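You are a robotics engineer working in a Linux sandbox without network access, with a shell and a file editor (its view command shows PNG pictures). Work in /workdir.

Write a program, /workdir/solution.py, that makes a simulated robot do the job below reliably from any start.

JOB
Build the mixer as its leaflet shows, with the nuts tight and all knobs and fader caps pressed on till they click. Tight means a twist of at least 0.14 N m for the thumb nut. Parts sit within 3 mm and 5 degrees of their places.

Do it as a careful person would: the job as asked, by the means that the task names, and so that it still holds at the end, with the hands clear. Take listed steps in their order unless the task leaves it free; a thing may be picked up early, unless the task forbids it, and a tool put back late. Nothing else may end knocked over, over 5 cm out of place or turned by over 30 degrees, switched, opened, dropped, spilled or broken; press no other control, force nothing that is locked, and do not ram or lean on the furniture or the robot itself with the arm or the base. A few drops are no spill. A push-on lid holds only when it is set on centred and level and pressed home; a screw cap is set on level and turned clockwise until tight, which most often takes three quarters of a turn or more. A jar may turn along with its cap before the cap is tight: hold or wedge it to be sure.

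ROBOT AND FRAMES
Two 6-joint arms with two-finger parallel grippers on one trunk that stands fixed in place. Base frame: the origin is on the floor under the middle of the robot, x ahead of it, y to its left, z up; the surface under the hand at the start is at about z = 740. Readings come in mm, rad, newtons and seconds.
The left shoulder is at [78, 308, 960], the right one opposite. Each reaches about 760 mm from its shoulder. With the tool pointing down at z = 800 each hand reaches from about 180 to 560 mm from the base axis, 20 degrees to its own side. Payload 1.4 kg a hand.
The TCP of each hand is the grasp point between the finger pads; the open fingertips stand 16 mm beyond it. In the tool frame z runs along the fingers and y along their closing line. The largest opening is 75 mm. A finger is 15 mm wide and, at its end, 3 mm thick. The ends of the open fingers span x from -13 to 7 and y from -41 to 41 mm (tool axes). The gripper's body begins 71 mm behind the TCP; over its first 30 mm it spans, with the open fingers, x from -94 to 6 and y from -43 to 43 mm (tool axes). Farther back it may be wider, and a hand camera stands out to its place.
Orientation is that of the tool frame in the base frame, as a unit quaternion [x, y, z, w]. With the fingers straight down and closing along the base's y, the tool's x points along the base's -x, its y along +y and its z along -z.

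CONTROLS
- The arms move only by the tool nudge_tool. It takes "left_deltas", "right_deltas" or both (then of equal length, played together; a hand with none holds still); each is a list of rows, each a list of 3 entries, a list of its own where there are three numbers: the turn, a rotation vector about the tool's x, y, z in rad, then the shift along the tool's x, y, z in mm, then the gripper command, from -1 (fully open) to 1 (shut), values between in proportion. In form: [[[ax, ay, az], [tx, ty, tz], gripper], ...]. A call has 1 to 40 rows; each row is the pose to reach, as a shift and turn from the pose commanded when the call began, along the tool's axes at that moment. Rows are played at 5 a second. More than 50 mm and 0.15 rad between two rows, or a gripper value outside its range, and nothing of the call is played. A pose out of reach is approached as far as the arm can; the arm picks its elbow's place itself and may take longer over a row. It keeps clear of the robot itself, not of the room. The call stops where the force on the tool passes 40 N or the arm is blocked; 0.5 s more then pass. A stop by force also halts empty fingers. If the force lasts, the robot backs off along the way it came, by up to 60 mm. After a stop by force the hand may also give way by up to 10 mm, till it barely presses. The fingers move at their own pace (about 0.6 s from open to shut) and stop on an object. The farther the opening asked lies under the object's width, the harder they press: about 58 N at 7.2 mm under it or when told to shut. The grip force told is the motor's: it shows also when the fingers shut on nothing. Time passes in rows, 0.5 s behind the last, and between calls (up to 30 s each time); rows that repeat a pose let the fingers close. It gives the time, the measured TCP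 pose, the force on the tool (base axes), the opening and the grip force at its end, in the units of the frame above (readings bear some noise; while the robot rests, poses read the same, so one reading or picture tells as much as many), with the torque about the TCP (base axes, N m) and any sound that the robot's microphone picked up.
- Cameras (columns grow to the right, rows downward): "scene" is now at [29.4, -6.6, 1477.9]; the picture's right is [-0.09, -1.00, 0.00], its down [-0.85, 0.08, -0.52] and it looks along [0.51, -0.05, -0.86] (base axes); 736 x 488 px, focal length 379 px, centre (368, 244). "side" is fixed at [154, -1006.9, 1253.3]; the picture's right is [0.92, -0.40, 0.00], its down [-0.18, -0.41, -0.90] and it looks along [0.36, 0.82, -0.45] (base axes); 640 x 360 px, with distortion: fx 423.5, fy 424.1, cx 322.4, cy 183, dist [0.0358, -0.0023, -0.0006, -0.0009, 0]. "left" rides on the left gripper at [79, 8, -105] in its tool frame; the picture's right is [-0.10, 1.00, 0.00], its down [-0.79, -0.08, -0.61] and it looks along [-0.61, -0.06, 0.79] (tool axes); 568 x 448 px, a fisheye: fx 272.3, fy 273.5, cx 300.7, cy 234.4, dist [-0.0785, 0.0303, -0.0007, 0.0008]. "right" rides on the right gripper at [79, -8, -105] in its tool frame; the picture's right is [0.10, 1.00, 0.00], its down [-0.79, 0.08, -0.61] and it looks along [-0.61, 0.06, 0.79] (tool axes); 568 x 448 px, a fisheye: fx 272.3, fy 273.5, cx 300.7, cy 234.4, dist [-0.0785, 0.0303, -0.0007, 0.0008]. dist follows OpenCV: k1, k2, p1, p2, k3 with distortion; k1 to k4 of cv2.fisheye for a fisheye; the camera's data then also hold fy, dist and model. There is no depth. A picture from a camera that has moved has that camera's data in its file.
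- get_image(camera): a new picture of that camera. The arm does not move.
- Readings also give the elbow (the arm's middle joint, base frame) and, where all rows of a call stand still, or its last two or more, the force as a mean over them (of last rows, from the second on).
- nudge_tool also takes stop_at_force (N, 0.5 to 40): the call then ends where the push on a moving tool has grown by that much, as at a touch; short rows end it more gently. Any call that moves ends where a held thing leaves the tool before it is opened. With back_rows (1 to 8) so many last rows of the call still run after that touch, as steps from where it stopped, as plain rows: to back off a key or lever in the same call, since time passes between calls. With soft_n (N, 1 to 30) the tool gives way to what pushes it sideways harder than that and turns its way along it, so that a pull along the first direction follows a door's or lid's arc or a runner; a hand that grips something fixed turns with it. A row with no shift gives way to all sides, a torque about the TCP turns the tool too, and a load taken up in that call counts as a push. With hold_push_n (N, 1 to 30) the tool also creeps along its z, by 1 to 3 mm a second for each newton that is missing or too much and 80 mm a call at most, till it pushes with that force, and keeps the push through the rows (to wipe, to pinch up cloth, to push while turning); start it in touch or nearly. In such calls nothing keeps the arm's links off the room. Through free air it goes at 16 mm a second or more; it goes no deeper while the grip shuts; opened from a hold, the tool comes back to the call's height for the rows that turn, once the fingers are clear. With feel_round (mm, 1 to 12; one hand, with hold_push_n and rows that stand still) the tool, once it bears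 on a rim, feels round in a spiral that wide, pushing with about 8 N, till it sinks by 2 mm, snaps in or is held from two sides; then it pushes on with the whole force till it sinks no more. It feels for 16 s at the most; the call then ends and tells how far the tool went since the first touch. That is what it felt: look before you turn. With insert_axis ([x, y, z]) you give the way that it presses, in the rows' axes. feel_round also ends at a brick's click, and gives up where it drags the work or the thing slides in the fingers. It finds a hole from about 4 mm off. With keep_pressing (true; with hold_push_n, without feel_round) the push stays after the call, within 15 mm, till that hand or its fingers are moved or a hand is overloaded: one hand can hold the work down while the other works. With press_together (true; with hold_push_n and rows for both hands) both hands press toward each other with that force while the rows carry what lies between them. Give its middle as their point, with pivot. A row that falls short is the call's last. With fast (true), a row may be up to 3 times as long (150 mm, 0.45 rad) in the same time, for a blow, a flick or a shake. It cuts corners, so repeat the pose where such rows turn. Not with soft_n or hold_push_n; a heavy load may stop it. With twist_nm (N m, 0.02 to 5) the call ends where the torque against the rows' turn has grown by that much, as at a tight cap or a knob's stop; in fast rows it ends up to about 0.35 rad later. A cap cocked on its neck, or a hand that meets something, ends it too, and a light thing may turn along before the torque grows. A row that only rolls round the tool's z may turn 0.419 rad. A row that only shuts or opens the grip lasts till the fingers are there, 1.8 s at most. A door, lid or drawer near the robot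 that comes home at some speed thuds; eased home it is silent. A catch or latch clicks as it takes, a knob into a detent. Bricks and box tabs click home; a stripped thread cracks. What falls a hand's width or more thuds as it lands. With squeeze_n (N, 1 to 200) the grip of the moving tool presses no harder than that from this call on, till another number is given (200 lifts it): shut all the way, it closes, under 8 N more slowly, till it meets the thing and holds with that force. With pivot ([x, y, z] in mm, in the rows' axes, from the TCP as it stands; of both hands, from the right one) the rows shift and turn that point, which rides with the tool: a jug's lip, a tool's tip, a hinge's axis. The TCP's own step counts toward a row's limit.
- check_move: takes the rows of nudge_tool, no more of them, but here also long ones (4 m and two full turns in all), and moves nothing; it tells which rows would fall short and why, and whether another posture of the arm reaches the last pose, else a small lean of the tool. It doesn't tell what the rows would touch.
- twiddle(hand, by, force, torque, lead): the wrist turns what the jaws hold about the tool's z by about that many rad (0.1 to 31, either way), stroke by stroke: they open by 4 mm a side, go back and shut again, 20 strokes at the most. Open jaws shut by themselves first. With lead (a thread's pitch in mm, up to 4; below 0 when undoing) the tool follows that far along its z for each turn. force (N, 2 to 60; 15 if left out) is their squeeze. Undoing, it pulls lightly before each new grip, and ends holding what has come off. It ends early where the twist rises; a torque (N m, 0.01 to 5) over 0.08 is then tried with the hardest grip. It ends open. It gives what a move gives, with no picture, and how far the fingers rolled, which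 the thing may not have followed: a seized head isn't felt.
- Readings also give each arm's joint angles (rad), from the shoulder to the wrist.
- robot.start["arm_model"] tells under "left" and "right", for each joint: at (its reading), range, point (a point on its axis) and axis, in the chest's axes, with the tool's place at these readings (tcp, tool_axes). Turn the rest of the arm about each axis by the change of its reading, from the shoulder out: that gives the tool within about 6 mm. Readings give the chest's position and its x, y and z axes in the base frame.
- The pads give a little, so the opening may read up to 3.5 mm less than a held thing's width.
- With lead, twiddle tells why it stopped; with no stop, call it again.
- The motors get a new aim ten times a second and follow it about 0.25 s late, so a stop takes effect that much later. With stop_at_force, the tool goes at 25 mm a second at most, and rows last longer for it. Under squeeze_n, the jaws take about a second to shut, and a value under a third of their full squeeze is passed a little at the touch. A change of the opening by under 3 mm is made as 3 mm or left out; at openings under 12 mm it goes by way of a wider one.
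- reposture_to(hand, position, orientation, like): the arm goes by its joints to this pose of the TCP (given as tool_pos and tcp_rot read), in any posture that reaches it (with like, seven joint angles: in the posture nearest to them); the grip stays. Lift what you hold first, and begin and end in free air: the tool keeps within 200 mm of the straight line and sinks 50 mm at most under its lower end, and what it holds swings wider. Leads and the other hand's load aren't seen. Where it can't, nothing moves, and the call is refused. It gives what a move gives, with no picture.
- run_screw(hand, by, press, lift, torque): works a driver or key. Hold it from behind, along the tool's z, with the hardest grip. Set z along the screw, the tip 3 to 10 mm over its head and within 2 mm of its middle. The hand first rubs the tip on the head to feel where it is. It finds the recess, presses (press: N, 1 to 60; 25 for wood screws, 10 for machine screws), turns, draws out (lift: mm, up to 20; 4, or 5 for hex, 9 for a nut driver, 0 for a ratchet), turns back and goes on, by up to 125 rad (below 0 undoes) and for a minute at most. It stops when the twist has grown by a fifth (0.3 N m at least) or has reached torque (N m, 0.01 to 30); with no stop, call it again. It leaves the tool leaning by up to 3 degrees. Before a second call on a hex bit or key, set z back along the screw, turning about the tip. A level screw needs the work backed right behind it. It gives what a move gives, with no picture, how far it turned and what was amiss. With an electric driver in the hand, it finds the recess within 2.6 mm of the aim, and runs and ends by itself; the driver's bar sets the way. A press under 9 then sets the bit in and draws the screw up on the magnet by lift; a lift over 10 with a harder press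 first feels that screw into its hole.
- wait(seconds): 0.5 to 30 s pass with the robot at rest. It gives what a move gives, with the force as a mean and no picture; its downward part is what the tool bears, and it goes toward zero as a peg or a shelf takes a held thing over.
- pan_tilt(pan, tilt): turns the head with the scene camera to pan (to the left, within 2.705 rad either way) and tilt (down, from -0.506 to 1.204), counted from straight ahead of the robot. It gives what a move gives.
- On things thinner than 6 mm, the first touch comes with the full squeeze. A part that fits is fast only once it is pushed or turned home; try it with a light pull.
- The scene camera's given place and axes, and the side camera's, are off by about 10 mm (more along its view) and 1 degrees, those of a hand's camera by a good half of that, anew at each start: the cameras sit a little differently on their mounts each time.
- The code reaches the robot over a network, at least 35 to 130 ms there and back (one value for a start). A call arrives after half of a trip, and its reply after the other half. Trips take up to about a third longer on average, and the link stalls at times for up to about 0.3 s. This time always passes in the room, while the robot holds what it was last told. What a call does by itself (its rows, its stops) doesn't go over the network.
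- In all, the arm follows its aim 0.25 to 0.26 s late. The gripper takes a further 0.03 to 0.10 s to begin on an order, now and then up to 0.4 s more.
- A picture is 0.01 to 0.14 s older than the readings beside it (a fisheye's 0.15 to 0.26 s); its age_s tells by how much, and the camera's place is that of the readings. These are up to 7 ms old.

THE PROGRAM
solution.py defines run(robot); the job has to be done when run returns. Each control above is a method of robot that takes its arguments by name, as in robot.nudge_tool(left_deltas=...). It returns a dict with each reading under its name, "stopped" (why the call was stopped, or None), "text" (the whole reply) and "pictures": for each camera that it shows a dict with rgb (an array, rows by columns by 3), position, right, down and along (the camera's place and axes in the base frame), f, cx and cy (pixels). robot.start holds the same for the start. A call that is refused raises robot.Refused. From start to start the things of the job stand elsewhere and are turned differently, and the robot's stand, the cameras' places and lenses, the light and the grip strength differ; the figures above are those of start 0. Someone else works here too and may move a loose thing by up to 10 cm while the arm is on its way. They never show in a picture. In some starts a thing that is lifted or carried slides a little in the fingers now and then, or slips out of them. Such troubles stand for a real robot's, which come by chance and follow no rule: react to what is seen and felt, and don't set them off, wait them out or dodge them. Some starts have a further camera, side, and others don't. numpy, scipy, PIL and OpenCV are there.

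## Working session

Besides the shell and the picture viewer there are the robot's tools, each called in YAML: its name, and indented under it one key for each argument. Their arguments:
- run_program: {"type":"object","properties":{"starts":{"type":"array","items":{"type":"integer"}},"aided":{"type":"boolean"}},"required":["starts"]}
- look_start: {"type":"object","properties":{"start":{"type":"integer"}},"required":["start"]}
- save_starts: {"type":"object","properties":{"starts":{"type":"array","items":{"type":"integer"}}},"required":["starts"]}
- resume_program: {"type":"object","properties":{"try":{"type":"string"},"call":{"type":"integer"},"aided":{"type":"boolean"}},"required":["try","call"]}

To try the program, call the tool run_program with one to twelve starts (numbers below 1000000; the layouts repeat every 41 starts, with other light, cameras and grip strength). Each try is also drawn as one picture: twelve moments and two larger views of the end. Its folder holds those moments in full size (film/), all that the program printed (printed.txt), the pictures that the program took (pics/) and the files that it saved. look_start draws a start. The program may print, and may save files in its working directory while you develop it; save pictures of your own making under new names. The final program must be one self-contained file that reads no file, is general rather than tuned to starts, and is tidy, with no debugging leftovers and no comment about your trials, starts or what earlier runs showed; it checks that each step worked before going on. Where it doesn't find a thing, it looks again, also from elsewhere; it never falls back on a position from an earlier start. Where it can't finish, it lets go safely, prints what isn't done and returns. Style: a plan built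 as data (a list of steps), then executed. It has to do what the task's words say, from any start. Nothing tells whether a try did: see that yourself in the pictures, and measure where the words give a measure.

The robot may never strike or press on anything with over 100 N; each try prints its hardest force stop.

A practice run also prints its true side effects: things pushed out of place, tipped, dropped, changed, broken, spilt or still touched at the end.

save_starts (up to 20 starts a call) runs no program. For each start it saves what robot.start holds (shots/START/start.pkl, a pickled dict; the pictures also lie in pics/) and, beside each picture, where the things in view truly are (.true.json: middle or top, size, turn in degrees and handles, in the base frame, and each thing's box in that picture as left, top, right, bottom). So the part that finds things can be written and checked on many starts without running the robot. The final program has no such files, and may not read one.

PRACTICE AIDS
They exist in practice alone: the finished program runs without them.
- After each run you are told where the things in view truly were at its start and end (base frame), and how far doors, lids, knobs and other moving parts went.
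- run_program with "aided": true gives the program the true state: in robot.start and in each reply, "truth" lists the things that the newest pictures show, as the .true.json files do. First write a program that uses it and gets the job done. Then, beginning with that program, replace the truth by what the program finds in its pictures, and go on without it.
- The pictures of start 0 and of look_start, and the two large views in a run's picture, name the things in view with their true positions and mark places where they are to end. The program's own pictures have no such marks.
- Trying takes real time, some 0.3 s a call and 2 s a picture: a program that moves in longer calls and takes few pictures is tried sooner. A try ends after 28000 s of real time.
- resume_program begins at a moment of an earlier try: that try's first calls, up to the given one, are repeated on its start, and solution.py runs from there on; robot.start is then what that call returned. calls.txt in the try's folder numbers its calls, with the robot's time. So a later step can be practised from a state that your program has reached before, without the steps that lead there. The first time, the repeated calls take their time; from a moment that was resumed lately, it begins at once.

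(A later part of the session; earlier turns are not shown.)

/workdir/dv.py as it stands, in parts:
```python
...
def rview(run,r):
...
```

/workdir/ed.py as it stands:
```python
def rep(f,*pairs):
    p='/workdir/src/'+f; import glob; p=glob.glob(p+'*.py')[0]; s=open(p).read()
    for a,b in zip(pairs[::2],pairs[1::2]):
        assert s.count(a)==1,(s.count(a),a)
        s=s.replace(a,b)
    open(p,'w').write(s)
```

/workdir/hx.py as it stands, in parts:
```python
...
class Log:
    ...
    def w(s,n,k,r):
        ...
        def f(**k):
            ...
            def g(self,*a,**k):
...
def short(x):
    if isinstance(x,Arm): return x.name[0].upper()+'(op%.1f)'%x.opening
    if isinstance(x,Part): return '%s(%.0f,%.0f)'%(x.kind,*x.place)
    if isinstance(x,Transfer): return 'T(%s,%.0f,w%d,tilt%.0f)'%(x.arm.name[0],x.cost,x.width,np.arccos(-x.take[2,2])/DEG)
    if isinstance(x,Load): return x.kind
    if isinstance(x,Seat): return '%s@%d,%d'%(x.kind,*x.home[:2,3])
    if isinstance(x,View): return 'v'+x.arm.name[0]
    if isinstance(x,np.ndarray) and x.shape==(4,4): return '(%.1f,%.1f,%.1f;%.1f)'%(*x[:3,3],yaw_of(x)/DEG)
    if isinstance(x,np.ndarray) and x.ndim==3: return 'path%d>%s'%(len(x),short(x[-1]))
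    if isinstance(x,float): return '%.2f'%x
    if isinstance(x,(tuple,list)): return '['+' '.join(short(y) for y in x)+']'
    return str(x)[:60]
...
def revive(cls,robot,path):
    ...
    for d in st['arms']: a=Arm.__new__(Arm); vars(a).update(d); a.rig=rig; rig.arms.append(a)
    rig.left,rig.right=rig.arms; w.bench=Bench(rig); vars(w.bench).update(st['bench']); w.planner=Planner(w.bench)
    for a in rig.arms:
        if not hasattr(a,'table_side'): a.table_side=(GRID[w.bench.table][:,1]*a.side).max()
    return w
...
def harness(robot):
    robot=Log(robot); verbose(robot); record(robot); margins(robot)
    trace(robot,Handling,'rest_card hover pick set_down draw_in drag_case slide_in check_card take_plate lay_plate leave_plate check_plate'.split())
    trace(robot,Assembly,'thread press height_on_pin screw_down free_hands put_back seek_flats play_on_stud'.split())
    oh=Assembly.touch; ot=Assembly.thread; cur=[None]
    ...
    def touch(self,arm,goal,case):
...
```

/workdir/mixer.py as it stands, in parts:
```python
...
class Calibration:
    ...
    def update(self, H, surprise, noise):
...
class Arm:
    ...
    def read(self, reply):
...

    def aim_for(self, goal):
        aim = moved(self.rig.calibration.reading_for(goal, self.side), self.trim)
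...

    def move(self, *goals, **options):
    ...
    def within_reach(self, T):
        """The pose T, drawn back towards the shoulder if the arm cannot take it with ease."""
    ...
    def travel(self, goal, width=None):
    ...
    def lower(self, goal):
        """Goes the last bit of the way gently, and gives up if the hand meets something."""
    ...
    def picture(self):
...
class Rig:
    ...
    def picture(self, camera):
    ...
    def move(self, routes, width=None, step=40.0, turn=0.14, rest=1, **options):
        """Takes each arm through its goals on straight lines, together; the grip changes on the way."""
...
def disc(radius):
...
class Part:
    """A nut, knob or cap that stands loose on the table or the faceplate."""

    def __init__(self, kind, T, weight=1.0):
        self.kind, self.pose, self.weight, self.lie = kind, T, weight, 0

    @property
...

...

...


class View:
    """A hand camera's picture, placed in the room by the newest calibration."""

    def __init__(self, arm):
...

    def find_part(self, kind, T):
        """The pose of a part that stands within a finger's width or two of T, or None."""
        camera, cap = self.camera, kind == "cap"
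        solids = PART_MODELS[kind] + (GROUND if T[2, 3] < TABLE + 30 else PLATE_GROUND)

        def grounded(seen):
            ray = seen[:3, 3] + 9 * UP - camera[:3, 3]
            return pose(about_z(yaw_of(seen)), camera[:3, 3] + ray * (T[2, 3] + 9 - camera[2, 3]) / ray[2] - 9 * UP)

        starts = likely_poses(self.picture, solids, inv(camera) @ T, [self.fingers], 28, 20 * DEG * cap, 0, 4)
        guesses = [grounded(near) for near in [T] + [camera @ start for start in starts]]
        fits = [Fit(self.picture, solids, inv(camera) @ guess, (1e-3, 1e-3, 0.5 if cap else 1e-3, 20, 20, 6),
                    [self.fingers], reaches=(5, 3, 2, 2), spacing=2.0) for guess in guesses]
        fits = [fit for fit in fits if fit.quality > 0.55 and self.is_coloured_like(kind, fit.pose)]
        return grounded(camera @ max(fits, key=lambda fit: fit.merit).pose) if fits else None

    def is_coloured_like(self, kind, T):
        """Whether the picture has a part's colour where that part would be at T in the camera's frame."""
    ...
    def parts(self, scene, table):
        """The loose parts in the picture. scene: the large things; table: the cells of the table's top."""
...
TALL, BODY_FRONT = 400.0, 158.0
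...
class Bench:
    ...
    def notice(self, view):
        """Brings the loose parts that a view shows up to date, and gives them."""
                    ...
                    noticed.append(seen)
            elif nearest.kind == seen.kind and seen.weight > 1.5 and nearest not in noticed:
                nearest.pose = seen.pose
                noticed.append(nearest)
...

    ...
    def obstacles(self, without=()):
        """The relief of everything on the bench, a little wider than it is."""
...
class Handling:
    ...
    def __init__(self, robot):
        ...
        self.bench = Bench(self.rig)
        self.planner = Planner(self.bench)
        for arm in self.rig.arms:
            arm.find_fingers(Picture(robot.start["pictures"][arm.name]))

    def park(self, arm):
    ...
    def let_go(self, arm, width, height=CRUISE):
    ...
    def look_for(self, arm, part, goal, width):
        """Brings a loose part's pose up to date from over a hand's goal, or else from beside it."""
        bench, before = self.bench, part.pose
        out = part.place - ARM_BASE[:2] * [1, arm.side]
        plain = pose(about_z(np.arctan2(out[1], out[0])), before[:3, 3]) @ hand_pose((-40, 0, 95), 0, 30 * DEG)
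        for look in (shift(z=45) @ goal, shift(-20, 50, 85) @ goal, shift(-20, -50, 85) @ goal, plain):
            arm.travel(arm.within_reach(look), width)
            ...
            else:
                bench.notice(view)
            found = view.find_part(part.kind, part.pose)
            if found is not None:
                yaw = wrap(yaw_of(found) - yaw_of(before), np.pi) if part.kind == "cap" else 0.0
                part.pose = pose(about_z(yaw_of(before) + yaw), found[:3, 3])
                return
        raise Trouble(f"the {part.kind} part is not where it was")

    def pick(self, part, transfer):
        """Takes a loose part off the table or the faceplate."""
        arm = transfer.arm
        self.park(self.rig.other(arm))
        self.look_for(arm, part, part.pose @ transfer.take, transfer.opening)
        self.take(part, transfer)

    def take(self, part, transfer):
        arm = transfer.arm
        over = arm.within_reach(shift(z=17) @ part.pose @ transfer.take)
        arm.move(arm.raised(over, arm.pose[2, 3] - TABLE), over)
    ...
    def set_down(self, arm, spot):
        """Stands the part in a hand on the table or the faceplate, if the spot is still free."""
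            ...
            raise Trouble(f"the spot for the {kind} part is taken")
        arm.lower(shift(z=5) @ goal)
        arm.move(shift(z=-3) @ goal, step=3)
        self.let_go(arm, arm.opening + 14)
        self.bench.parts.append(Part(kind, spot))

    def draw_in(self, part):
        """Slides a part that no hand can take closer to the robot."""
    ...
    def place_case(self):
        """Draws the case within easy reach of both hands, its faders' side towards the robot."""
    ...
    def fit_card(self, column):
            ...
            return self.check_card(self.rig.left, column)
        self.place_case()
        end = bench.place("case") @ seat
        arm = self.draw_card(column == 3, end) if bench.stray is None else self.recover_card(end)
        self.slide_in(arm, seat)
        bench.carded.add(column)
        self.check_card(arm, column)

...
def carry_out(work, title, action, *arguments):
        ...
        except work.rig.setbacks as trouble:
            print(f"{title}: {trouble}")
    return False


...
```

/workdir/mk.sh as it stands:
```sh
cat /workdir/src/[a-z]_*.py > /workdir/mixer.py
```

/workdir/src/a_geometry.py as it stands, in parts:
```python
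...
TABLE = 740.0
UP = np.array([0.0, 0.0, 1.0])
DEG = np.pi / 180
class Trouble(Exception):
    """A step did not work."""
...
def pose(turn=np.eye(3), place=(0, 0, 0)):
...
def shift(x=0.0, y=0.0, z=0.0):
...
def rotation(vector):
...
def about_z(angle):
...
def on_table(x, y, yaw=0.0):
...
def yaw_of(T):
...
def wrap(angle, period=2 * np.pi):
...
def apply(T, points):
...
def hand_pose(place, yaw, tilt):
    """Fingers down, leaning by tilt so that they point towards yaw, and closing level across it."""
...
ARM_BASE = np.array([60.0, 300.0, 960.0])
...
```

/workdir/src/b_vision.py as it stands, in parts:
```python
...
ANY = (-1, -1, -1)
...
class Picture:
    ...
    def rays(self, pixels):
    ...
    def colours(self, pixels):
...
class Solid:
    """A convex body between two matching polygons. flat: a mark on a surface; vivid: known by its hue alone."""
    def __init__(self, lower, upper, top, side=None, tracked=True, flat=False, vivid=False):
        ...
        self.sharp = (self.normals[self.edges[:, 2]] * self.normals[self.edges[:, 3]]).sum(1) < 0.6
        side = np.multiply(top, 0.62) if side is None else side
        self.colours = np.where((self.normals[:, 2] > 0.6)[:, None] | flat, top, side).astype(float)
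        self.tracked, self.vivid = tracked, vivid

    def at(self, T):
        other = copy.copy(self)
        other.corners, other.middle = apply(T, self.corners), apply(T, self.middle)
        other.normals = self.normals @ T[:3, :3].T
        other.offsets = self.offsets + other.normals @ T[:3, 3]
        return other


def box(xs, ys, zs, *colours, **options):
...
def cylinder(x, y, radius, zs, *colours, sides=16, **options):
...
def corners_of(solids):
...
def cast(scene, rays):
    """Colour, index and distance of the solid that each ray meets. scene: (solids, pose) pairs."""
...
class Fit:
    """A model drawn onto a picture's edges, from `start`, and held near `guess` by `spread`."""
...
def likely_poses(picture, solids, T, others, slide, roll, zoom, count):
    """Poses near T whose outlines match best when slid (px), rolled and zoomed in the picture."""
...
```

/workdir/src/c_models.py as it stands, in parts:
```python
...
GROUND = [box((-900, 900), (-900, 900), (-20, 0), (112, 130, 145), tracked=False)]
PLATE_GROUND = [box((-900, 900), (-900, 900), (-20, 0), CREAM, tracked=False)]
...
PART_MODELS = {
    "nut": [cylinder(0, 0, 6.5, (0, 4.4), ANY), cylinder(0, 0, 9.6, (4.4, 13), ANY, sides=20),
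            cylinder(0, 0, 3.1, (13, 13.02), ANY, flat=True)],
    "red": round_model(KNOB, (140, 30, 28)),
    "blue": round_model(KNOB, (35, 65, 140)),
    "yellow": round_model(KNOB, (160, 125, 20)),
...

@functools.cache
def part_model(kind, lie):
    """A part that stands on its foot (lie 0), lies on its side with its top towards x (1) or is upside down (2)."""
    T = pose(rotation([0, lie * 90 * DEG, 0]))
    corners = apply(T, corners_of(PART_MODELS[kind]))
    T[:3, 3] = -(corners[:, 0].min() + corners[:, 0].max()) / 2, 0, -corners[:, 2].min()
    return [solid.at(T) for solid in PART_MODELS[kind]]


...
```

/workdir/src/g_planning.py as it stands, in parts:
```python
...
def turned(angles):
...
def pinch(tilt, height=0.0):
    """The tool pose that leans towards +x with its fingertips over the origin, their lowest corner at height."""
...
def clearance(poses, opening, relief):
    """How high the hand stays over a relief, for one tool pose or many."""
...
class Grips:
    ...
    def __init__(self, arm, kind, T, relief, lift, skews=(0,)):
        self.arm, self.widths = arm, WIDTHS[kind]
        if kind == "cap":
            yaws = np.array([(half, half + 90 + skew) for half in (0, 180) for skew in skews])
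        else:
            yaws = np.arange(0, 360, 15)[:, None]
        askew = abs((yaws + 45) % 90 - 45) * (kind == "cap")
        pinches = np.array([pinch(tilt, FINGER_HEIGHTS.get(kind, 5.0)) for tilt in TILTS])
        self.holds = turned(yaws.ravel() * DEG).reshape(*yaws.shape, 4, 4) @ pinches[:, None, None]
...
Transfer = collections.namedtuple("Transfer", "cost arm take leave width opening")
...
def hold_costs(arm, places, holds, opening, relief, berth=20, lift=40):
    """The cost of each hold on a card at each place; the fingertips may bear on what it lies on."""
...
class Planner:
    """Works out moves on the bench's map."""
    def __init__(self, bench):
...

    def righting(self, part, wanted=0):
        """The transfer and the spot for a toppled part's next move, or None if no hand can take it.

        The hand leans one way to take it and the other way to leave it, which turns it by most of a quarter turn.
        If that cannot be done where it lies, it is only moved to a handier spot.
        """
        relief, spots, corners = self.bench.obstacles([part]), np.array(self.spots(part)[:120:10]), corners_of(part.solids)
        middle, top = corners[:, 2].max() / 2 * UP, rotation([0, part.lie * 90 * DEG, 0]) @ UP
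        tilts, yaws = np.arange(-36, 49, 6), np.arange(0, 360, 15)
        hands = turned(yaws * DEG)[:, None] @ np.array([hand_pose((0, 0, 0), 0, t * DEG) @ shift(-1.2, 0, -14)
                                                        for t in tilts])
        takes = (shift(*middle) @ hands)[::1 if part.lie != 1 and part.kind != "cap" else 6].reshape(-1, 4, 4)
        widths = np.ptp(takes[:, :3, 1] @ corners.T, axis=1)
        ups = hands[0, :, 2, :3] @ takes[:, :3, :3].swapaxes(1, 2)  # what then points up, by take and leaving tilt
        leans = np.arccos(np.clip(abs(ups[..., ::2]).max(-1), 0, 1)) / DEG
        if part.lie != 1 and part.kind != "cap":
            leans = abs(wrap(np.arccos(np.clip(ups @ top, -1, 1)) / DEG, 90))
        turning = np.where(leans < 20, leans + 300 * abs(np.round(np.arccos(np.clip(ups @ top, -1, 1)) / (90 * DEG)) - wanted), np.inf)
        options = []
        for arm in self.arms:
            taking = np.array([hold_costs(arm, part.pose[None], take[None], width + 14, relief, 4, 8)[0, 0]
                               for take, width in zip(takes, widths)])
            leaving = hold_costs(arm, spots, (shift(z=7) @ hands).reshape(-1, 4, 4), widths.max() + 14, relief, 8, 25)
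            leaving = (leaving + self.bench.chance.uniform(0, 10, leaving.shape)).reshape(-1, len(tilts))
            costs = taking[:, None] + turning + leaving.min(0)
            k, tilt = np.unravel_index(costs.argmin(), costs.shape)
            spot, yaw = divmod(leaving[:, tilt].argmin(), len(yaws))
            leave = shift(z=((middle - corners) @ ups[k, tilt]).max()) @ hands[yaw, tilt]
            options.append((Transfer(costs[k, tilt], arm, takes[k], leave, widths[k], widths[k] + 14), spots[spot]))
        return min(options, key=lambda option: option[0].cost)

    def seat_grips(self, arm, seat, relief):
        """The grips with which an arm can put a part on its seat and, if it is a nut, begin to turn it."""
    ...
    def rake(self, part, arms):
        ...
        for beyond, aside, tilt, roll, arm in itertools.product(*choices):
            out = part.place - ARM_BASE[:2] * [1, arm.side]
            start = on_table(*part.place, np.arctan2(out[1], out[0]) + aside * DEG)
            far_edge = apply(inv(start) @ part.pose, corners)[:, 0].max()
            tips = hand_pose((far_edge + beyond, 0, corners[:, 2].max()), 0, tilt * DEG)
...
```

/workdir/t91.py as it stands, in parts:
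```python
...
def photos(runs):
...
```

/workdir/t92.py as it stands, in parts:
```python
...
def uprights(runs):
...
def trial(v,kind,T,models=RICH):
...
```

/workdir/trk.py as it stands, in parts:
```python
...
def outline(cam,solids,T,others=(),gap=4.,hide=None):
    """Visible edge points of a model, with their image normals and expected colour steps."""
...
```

View /workdir/v/a.png

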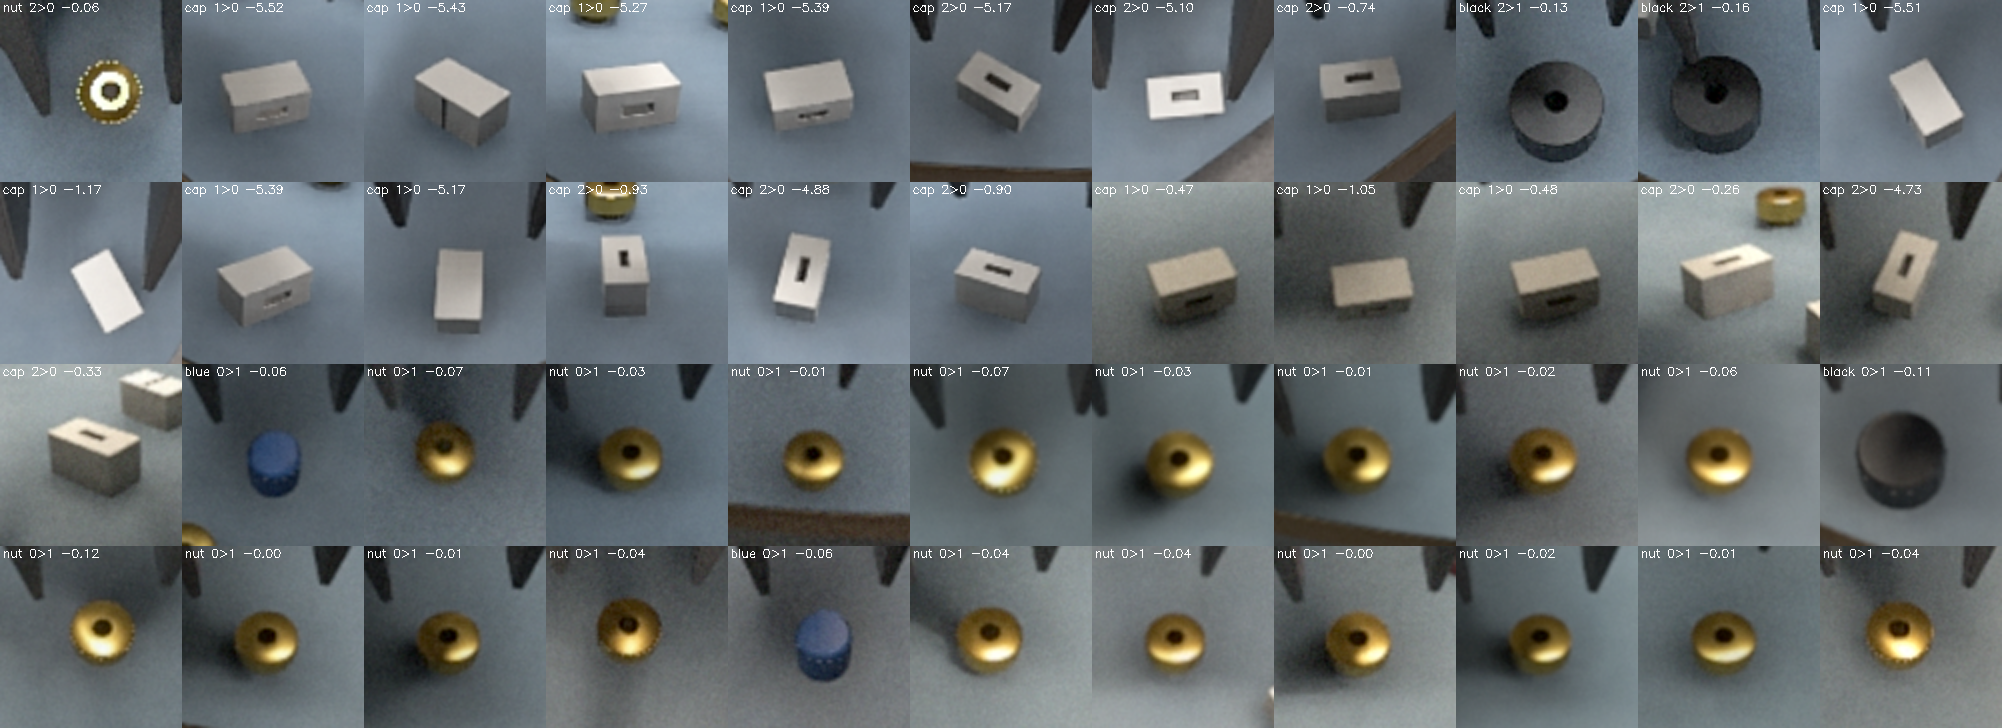

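```bash
cd /workdir; python3 - <<'E'
from ed import rep
import re
s=open('src/g_planning.py').read(); a=s.index('    def righting('); b=s.index('    def seat_grips(')
s=s[:a]+'''    def righting(self, part, wanted=0):
        """The transfer and the spot for a toppled part's next move.

        The hand leans one way to take it and the other way to leave it, which turns it by most of a quarter turn.
        If that cannot be done where it lies, it is only moved to a handier spot.
        """
        corners, spots, relief = corners_of(part.solids), self.spots(part)[:120:10], self.bench.obstacles([part])
        middle, opening, relief = corners[:, 2].max() / 2 * UP, np.ptp(corners, axis=0).max() + 14, 1.3 * relief
        leaning = np.array([hand_pose((0, 0, 0), 0, tilt * DEG) @ shift(-1.2, 0, -14) for tilt in range(-36, 49, 6)])
        hands = turned(np.arange(0, 360, 15) * DEG)[:, None] @ leaning
        takes = shift(*middle) @ hands[::6 if part.has_sides else 1].reshape(-1, 4, 4)
        ups = leaning[:, 2, :3] @ takes[:, :3, :3].swapaxes(1, 2)  # what will point up, by take and leaving tilt
        angles = np.arccos(np.clip(ups @ rotation([0, part.lie * 90 * DEG, 0]) @ UP, -1, 1)) / DEG
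        leans = np.maximum(abs(wrap(angles, 90)), part.has_sides * 90 * abs(ups[..., 1]))
        turning, options = np.where(leans < 20, leans + 3 * abs(angles - 90 * wanted), np.inf), []
        for arm in self.arms:
            taking = hold_costs(arm, part.pose[None], takes, opening, relief, 4, 8)[0]
            leaving = hold_costs(arm, np.array(spots), shift(z=7) @ hands.reshape(-1, 4, 4), opening,
                                 cv2.dilate(relief, disc(10)), 4, 25).reshape(-1, len(leaning))
            leaving += self.bench.chance.uniform(0, 10, (len(leaving), 1))
            costs = taking[:, None] + turning + leaving.min(0)
            k, tilt = np.unravel_index(costs.argmin(), costs.shape)
            spot, yaw = divmod(leaving[:, tilt].argmin(), len(hands))
            leave = shift(z=((middle - corners) @ ups[k, tilt]).max()) @ hands[yaw, tilt]
            width = np.ptp(corners @ takes[k, :3, 1])
            options.append((Transfer(costs[k, tilt], arm, takes[k], leave, width, opening), spots[spot]))
        return min(options, key=lambda option: option[0].cost)

'''+s[b:]
open('src/g_planning.py','w').write(s)
rep('b','''        side = np.multiply(top, 0.62) if side is None else side
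        self.colours = np.where((self.normals[:, 2] > 0.6)[:, None] | flat, top, side).astype(float)
        self.tracked, self.vivid = tracked, vivid

    def at(self, T):
        other = copy.copy(self)
        other.corners, other.middle = apply(T, self.corners), apply(T, self.middle)
        other.normals = self.normals @ T[:3, :3].T
        other.offsets = self.offsets + other.normals @ T[:3, 3]
        return other
''','''        self.top, self.side = top, np.multiply(top, 0.62) if side is None else side
        self.colours = np.where((self.normals[:, 2] > 0.6)[:, None] | flat, top, self.side).astype(float)
        self.tracked, self.flat, self.vivid = tracked, flat, vivid

    def at(self, T):
        return Solid(*np.split(apply(T, self.corners), 2), self.top, self.side, self.tracked, self.flat, self.vivid)

    def painted(self, colours):
        other = copy.copy(self)
        other.colours = colours
        return other
''')
rep('c','''    T = pose(rotation([0, lie * 90 * DEG, 0]))
''','''    if kind == "cap":
        hole = box((-1.8, 1.8), (-4.5, 4.5), (0, -0.02), ANY, tracked=False, flat=True)
    else:
        hole = cylinder(0, 0, 3.3, (0, -0.02), ANY, tracked=False, flat=True)
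    T = pose(rotation([0, lie * 90 * DEG, 0]))
''','''    return [solid.at(T) for solid in PART_MODELS[kind]]
''','''    return [solid.at(T) for solid in PART_MODELS[kind] + [hole] * (lie > 0)]
''','''

@functools.cache''','''LOOKALIKES = {"nut": "yellow", "yellow": "nut", "cap": "black", "black": "cap"}  # toppled, and from afar


@functools.cache''')
rep('e','''    def __init__(self, kind, T, weight=1.0):
        self.kind, self.pose, self.weight, self.lie = kind, T, weight, 0
''','''    def __init__(self, kind, T, weight=1.0, lie=0):
        self.kind, self.pose, self.weight, self.lie = kind, T, weight, lie

    @property
    def has_sides(self):
        return self.kind == "cap" or self.lie == 1
''','''    """A nut, knob or cap that stands loose on the table or the faceplate."""''','''    """A loose nut, knob or cap. Its pose is level, on the table or the faceplate, however it lies."""''',
'''    def find_part(self, kind, T):
        """The pose of a part that stands within a finger's width or two of T, or None."""
        camera, cap = self.camera, kind == "cap"
        solids = PART_MODELS[kind] + (GROUND if T[2, 3] < TABLE + 30 else PLATE_GROUND)

        def grounded(seen):
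            ray = seen[:3, 3] + 9 * UP - camera[:3, 3]
            return pose(about_z(yaw_of(seen)), camera[:3, 3] + ray * (T[2, 3] + 9 - camera[2, 3]) / ray[2] - 9 * UP)

        starts = likely_poses(self.picture, solids, inv(camera) @ T, [self.fingers], 28, 20 * DEG * cap, 0, 4)
        guesses = [grounded(near) for near in [T] + [camera @ start for start in starts]]
        fits = [Fit(self.picture, solids, inv(camera) @ guess, (1e-3, 1e-3, 0.5 if cap else 1e-3, 20, 20, 6),
                    [self.fingers], reaches=(5, 3, 2, 2), spacing=2.0) for guess in guesses]
        fits = [fit for fit in fits if fit.quality > 0.55 and self.is_coloured_like(kind, fit.pose)]
        return grounded(camera @ max(fits, key=lambda fit: fit.merit).pose) if fits else None
''','''    def grounded(self, T, level):
        """A part's pose T, slid along the line of sight until it stands at a level."""
        eye = self.camera[:3, 3]
        ray = T[:3, 3] + 9 * UP - eye
        return pose(about_z(yaw_of(T)), eye + ray * (level + 9 - eye[2]) / ray[2] - 9 * UP)

    def find_part(self, part, least=0.55):
        """The fit of a part within a finger's width or two of where it is thought to be, or None."""
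        camera, T, turning = self.camera, part.pose, part.has_sides
        solids = part.solids + (PLATE_GROUND if part.on_mixer else GROUND)
        starts = likely_poses(self.picture, solids, inv(camera) @ T, [self.fingers], 28, 20 * DEG * turning, 0, 4)
        guesses = [self.grounded(near, T[2, 3]) for near in [T] + [camera @ start for start in starts]]
        fits = [Fit(self.picture, solids, inv(camera) @ guess, (1e-3, 1e-3, 0.5 if turning else 1e-3, 20, 20, 6),
                    [self.fingers], reaches=(5, 3, 2, 2), spacing=2.0) for guess in guesses]
        fits = [fit for fit in fits if fit.quality > least and self.is_coloured_like(part.kind, fit.pose)]
        return max(fits, key=lambda fit: fit.merit, default=None)

    def misfit(self, solids, T, outline):
        """How much of the picture round an outline is left unexplained by a model at T, in whatever light."""
        (left, top), (right, bottom) = outline.pixels.min(0) - 5, outline.pixels.max(0) + 5
        pixels = np.moveaxis(np.mgrid[top:bottom:0.5, left:right:0.5][::-1], 0, -1)
        faces = [solid.painted(solid.normals) for solid in solids]
        normals, index, _ = cast([(faces, T)], self.picture.rays(pixels.reshape(-1, 2)))
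        inside, marked = (index >= 0)[:, None], np.array([solid.flat for solid in solids] + [False])[index]
        shading = np.c_[inside, normals, normals ** 2, normals * np.roll(normals, 1, 1)] * inside
        ground = np.c_[~inside, (pixels.reshape(-1, 2) - (left, top)) / 40] * ~inside
        terms, logs = (cv2.GaussianBlur(image.reshape(*pixels.shape[:2], -1), (0, 0), blur).reshape(len(index), -1)
                       for image, blur in ((np.c_[marked, shading, ground], 1.8),
                                           (np.log(self.picture.colours(pixels) + 10), 1.0)))
        seen, terms = np.c_[(logs.mean(1) + 0.5 * terms[:, 0]) / 2, logs[:, ::2] - logs[:, 1:2]], terms[:, 1:]
        weights = np.linalg.solve(terms.T @ terms + np.eye(terms.shape[1]), terms.T @ seen)
        return norm(seen - terms @ weights, axis=1).mean()
''','''

class View:''','''

def how_it_lies(part, views):
    """The part, in whichever way of lying best explains some close views of it."""
    kinds = {part.kind, LOOKALIKES.get(part.kind, part.kind)}
    trials = [Part(kind, part.pose, part.weight, lie) for kind in sorted(kinds) for lie in range(kind != part.kind, 3)]
    trials = [Part(trial.kind, trial.pose @ pose(about_z(yaw * DEG)), trial.weight, trial.lie) for trial in trials
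              for yaw in range(0, 360 if trial.lie == 1 else 180 if trial.has_sides else 1, 30)]
    scores, poses = np.zeros(len(trials)), {}
    for view in views:
        fits = {trial: fit for trial in trials if (fit := view.find_part(trial, 0.35))}
        best = max(fits.values(), key=lambda fit: fit.merit, default=None)
        if best and best.quality > 0.6:
            misfits = {trial: view.misfit(trial.solids, fit.pose, best.outline) for trial, fit in fits.items()}
            gaps = np.log([misfits.get(trial, np.inf) / min(misfits.values()) for trial in trials])
            scores += np.minimum(gaps, 0.6) + [(0, 0.1, 0.02)[trial.lie] for trial in trials]
            poses.update({trial: view.grounded(view.camera @ fit.pose, TABLE) for trial, fit in fits.items()})
    found = trials[scores.argmin()]
    if found not in poses:
        raise Trouble(f"the {part.kind} part is not where it was")
    return Part(found.kind, poses[found], part.weight, found.lie)


class View:''')
rep('h','''        self.planner = Planner(self.bench)
''','''        self.planner = Planner(self.bench)
        self.wary = False  # something has gone wrong, so that parts may have been knocked over
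''','''        bench, before = self.bench, part.pose
        out = part.place - ARM_BASE[:2] * [1, arm.side]
        plain = pose(about_z(np.arctan2(out[1], out[0])), before[:3, 3]) @ hand_pose((-40, 0, 95), 0, 30 * DEG)
''','''        bench, before = self.bench, part.pose
        plain = pose(about_z(arm.bearing(part.place)), before[:3, 3]) @ hand_pose((-40, 0, 95), 0, 30 * DEG)
''','''            else:
                bench.notice(view)
            found = view.find_part(part.kind, part.pose)
            if found is not None:
                yaw = wrap(yaw_of(found) - yaw_of(before), np.pi) if part.kind == "cap" else 0.0
''','''            else:
                bench.notice(view)
            fit = view.find_part(part)
            if fit:
                found = view.grounded(view.camera @ fit.pose, part.pose[2, 3])
                yaw = wrap(yaw_of(found) - yaw_of(before), np.pi) if part.has_sides else 0.0
''','''    def pick(self, part, transfer):
        """Takes a loose part off the table or the faceplate."""
        arm = transfer.arm
        self.park(self.rig.other(arm))
        self.look_for(arm, part, part.pose @ transfer.take, transfer.opening)
        self.take(part, transfer)

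    def take(self, part, transfer):
        arm = transfer.arm
''','''    def examine(self, part):
        """Looks at a part on the table from three sides; gives it as it proves to lie."""
        arm, views, relief = self.rig.left if part.place[1] > 0 else self.rig.right, [], self.bench.obstacles()
        self.park(self.rig.other(arm))
        for turn in (-50, 50, 0):
            for height in range(45, 130, 12):
                place = on_table(*part.place, arm.bearing(part.place) + turn * DEG)
                post = arm.within_reach(place @ pinch(28 * DEG, height))
                if clearance(post, 30, cv2.dilate(relief * (relief < TALL), disc(10))) > 10:
                    break
            arm.travel(post, 30)
            views.append(View(arm))
            self.bench.notice(views[-1])
        self.bench.parts[self.bench.parts.index(part)] = found = how_it_lies(part, views)
        return found

    def stand_up(self, part):
        """Stands a part on its foot, by quarter turns, if it has fallen over; says whether it had."""
        for moves in range(6):
            part = self.examine(part)
            if part.lie == 0:
                return moves > 0
            transfer, spot = self.planner.righting(part)
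            if not np.isfinite(transfer.cost):
                self.draw_in(part)
                return True
            self.take(part, transfer)
            part = self.set_down(transfer.arm, spot)
        raise Trouble(f"the {part.kind} part cannot be stood up")

    def pick(self, part, transfer):
        """Takes a part that stands on the table or the faceplate."""
        if self.wary and not part.on_mixer and self.stand_up(part):
            raise Trouble(f"the {part.kind} part had fallen over")
        self.take(part, transfer)

    def take(self, part, transfer):
        arm = transfer.arm
        self.park(self.rig.other(arm))
        self.look_for(arm, part, part.pose @ transfer.take, transfer.opening)
''','''        arm.lower(shift(z=5) @ goal)
        arm.move(shift(z=-3) @ goal, step=3)
        self.let_go(arm, arm.opening + 14)
        self.bench.parts.append(Part(kind, spot))
''','''        arm.lower(shift(z=7) @ goal)
        arm.move(shift(z=-3) @ goal, step=3)
        self.let_go(arm, arm.opening + 14)
        self.bench.parts.append(Part(kind, spot))
        return self.bench.parts[-1]
''')
# examine updates the part in place
rep('h','''        self.bench.parts[self.bench.parts.index(part)] = found = how_it_lies(part, views)
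        return found
''','''        found = how_it_lies(part, views)
        if found.lie or part.lie:
            part.kind, part.pose, part.lie = found.kind, found.pose, found.lie
''','''"""Looks at a part on the table from three sides; gives it as it proves to lie."""''','''"""Looks at a part on the table from three sides, and notes how it lies."""''','''            part = self.examine(part)
''','''            self.examine(part)
''')
rep('f','''            elif nearest.kind == seen.kind and seen.weight > 1.5 and nearest not in noticed:
''','''            elif nearest.kind == seen.kind and seen.weight > 1.5 and nearest not in noticed and not nearest.lie:
''')
rep('d','''    def aim_for(self, goal):''','''    def bearing(self, place):
        out = place - ARM_BASE[:2] * [1, self.side]
        return np.arctan2(out[1], out[0])

    def aim_for(self, goal):''')
rep('g','''            out = part.place - ARM_BASE[:2] * [1, arm.side]
            start = on_table(*part.place, np.arctan2(out[1], out[0]) + aside * DEG)
''','''            start = on_table(*part.place, arm.bearing(part.place) + aside * DEG)
''')
rep('i','''        self.place_case()
        for _ in range(6):
''','''        self.place_case()
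        if all(part.kind != seat.kind for part in self.bench.parts):
            any(self.stand_up(part) for part in self.bench.parts if part.kind == LOOKALIKES.get(seat.kind))
        for _ in range(6):
''')
rep('j','''            print(f"{title}: {trouble}")
''','''            print(f"{title}: {trouble}")
            work.wary = True
''')
s=open('hx.py').read().replace("w.planner=Planner(w.bench)\n","w.planner=Planner(w.bench); w.wary=False\n    for p in w.bench.parts: p.lie=getattr(p,'lie',0)\n").replace("if isinstance(x,Part): return '%s(%.0f,%.0f)'%(x.kind,*x.place)","if isinstance(x,Part): return '%s(%.0f,%.0f)'%(x.kind,*x.place)+(' lie%d yaw%.0f'%(x.lie,yaw_of(x.pose)/DEG) if x.lie else '')").replace("'rest_card hover pick","'examine stand_up take rest_card hover pick")
open('hx.py','w').write(s)
E
sh mk.sh; cat > t95.py <<'E'
from t92 import *
import time
def one(g):
    V=[rview(p[0],p[1]) for p in g]; _,_,k,lie,T=g[0]
    try: f=how_it_lies(Part(k,on_table(*T[:2,3]+(3,-2),1.)),V)
    except Trouble: return k,lie,'none',-1,0,g[0][1]['n']
    return k,lie,f.kind,f.lie,int(wrap(yaw_of(f.pose)-yaw_of(T))/DEG) if lie==1 else 0,g[0][1]['n']
if __name__=='__main__':
    t=time.time(); G=[list(g)[:3] for _,g in itertools.groupby(photos(['069_start96','069_start100']),lambda p:(p[0],p[2],p[3]))]
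    G+=[[p] for p in uprights([x.split('/')[-1] for x in glob.glob('runs/063_*')])]
    with mp.Pool(2) as pool: R=pool.map(one,G)
    print(len(R),time.time()-t); print([r for r in R if r[1] or r[:2]!=r[2:4]])
E
OMP_NUM_THREADS=1 OPENBLAS_NUM_THREADS=1 python3 t95.py
```

```text
196 99.61083364486694
[('nut', 1, 'nut', 1, 6, 39), ('nut', 2, 'nut', 2, 0, 62), ('red', 1, 'red', 1, -1, 83), ('cap', 1, 'cap', 0, 0, 105), ('cap', 2, 'cap', 2, 0, 127), ('black', 1, 'black', 1, 0, 150), ('black', 2, 'black', 2, 0, 173), ('yellow', 1, 'yellow', 1, 2, 196), ('blue', 1, 'blue', 1, 0, 220), ('blue', 2, 'blue', 2, 0, 240), ('nut', 1, 'nut', 1, -1, 263), ('cap', 1, 'cap', 0, -179, 286), ('cap', 2, 'cap', 2, 0, 305), ('nut', 1, 'nut', 1, 0, 37), ('red', 1, 'red', 1, 1, 63), ('red', 2, 'red', 2, 0, 85), ('cap', 1, 'cap', 0, 176, 105), ('cap', 2, 'cap', 2, 0, 126), ('black', 1, 'black', 1, -1, 147), ('yellow', 1, 'yellow', 1, 0, 169), ('blue', 1, 'blue', 1, 0, 192), ('nut', 1, 'nut', 1, 3, 215), ('black', 0, 'black', 1, 0, 791), ('nut', 0, 'yellow', 2, 0, 203)]
```

```bash
cd /workdir && ls && wc -l src/*.py mixer.py solution.py good_v1.py && cat mk.sh && cat t95.py
```

```text
__pycache__
cal.pkl
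crop.py
dv.py
e.py
e1.py
ed.py
ev.py
exp1.py
fin.py
first.py
full.py
good_v1.py
gs.pkl
gs2.pkl
hist.py
hx.py
ids.sh
kin.py
legs.sh
lg.py
lib.py
mdl.py
mixer.py
mk.sh
mont.py
nh.pkl
nutviews.pkl
o.sh
ob.py
pics
poses.pkl
poses2.pkl
runs
shots
show.py
sm.py
solution.py
src
src_before_tidy
start0
sv.py
t1.py
t10.py
t11.py
t12.py
t13.py
t14.py
t15.py
t16.py
t17.py
t18.py
t19.py
t2.py
t20.py
t21.py
t22.py
t23.py
t24.py
t25.py
t26.py
t27.py
t28.py
t29.py
t3.py
t30.py
t31.py
t32.py
t33.py
t34.py
t35.py
t36.py
t37.py
t38.py
t39.py
t4.py
t40.py
t41.py
t42.py
t43.py
t44.py
t45.py
t46.py
t47.py
t48.py
t49.py
t4b.py
t4c.py
t5.py
t50.py
t51.py
t52.py
t53.py
t54.py
t55.py
t56.py
t57.py
t58.py
t59.py
t6.py
t60.py
t61.py
t62.py
t63.py
t64.py
t65.py
t66.py
t67.py
t68.py
t69.py
t7.py
t70.py
t71.py
t72.py
t73.py
t74.py
t75.py
t76.py
t77.py
t78.py
t79.py
t8.py
t80.py
t81.py
t82.py
t83.py
t84.py
t85.py
t86.py
t87.py
t88.py
t9.py
t90.py
t91.py
t92.py
t93.py
t94.py
t95.py
thr.pkl
tidy1.py
top1.py
touches.pkl
trk.py
truth.py
v
wrapl.py
yb.pkl
   161 src/a_geometry.py
   268 src/b_vision.py
   159 src/c_models.py
   300 src/d_rig.py
   236 src/e_views.py
   299 src/f_bench.py
   468 src/g_planning.py
   423 src/h_work.py
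   246 src/i_parts.py
    49 src/j_plan.py
  2609 mixer.py
  2473 solution.py
  2473 good_v1.py
 10164 total
cat /workdir/src/[a-z]_*.py > /workdir/mixer.py
from t92 import *
import time
def one(g):
    V=[rview(p[0],p[1]) for p in g]; _,_,k,lie,T=g[0]
    try: f=how_it_lies(Part(k,on_table(*T[:2,3]+(3,-2),1.)),V)
    except Trouble: return k,lie,'none',-1,0,g[0][1]['n']
    return k,lie,f.kind,f.lie,int(wrap(yaw_of(f.pose)-yaw_of(T))/DEG) if lie==1 else 0,g[0][1]['n']
if __name__=='__main__':
    t=time.time(); G=[list(g)[:3] for _,g in itertools.groupby(photos(['069_start96','069_start100']),lambda p:(p[0],p[2],p[3]))]
    G+=[[p] for p in uprights([x.split('/')[-1] for x in glob.glob('runs/063_*')])]
    with mp.Pool(2) as pool: R=pool.map(one,G)
    print(len(R),time.time()-t); print([r for r in R if r[1] or r[:2]!=r[2:4]])
```

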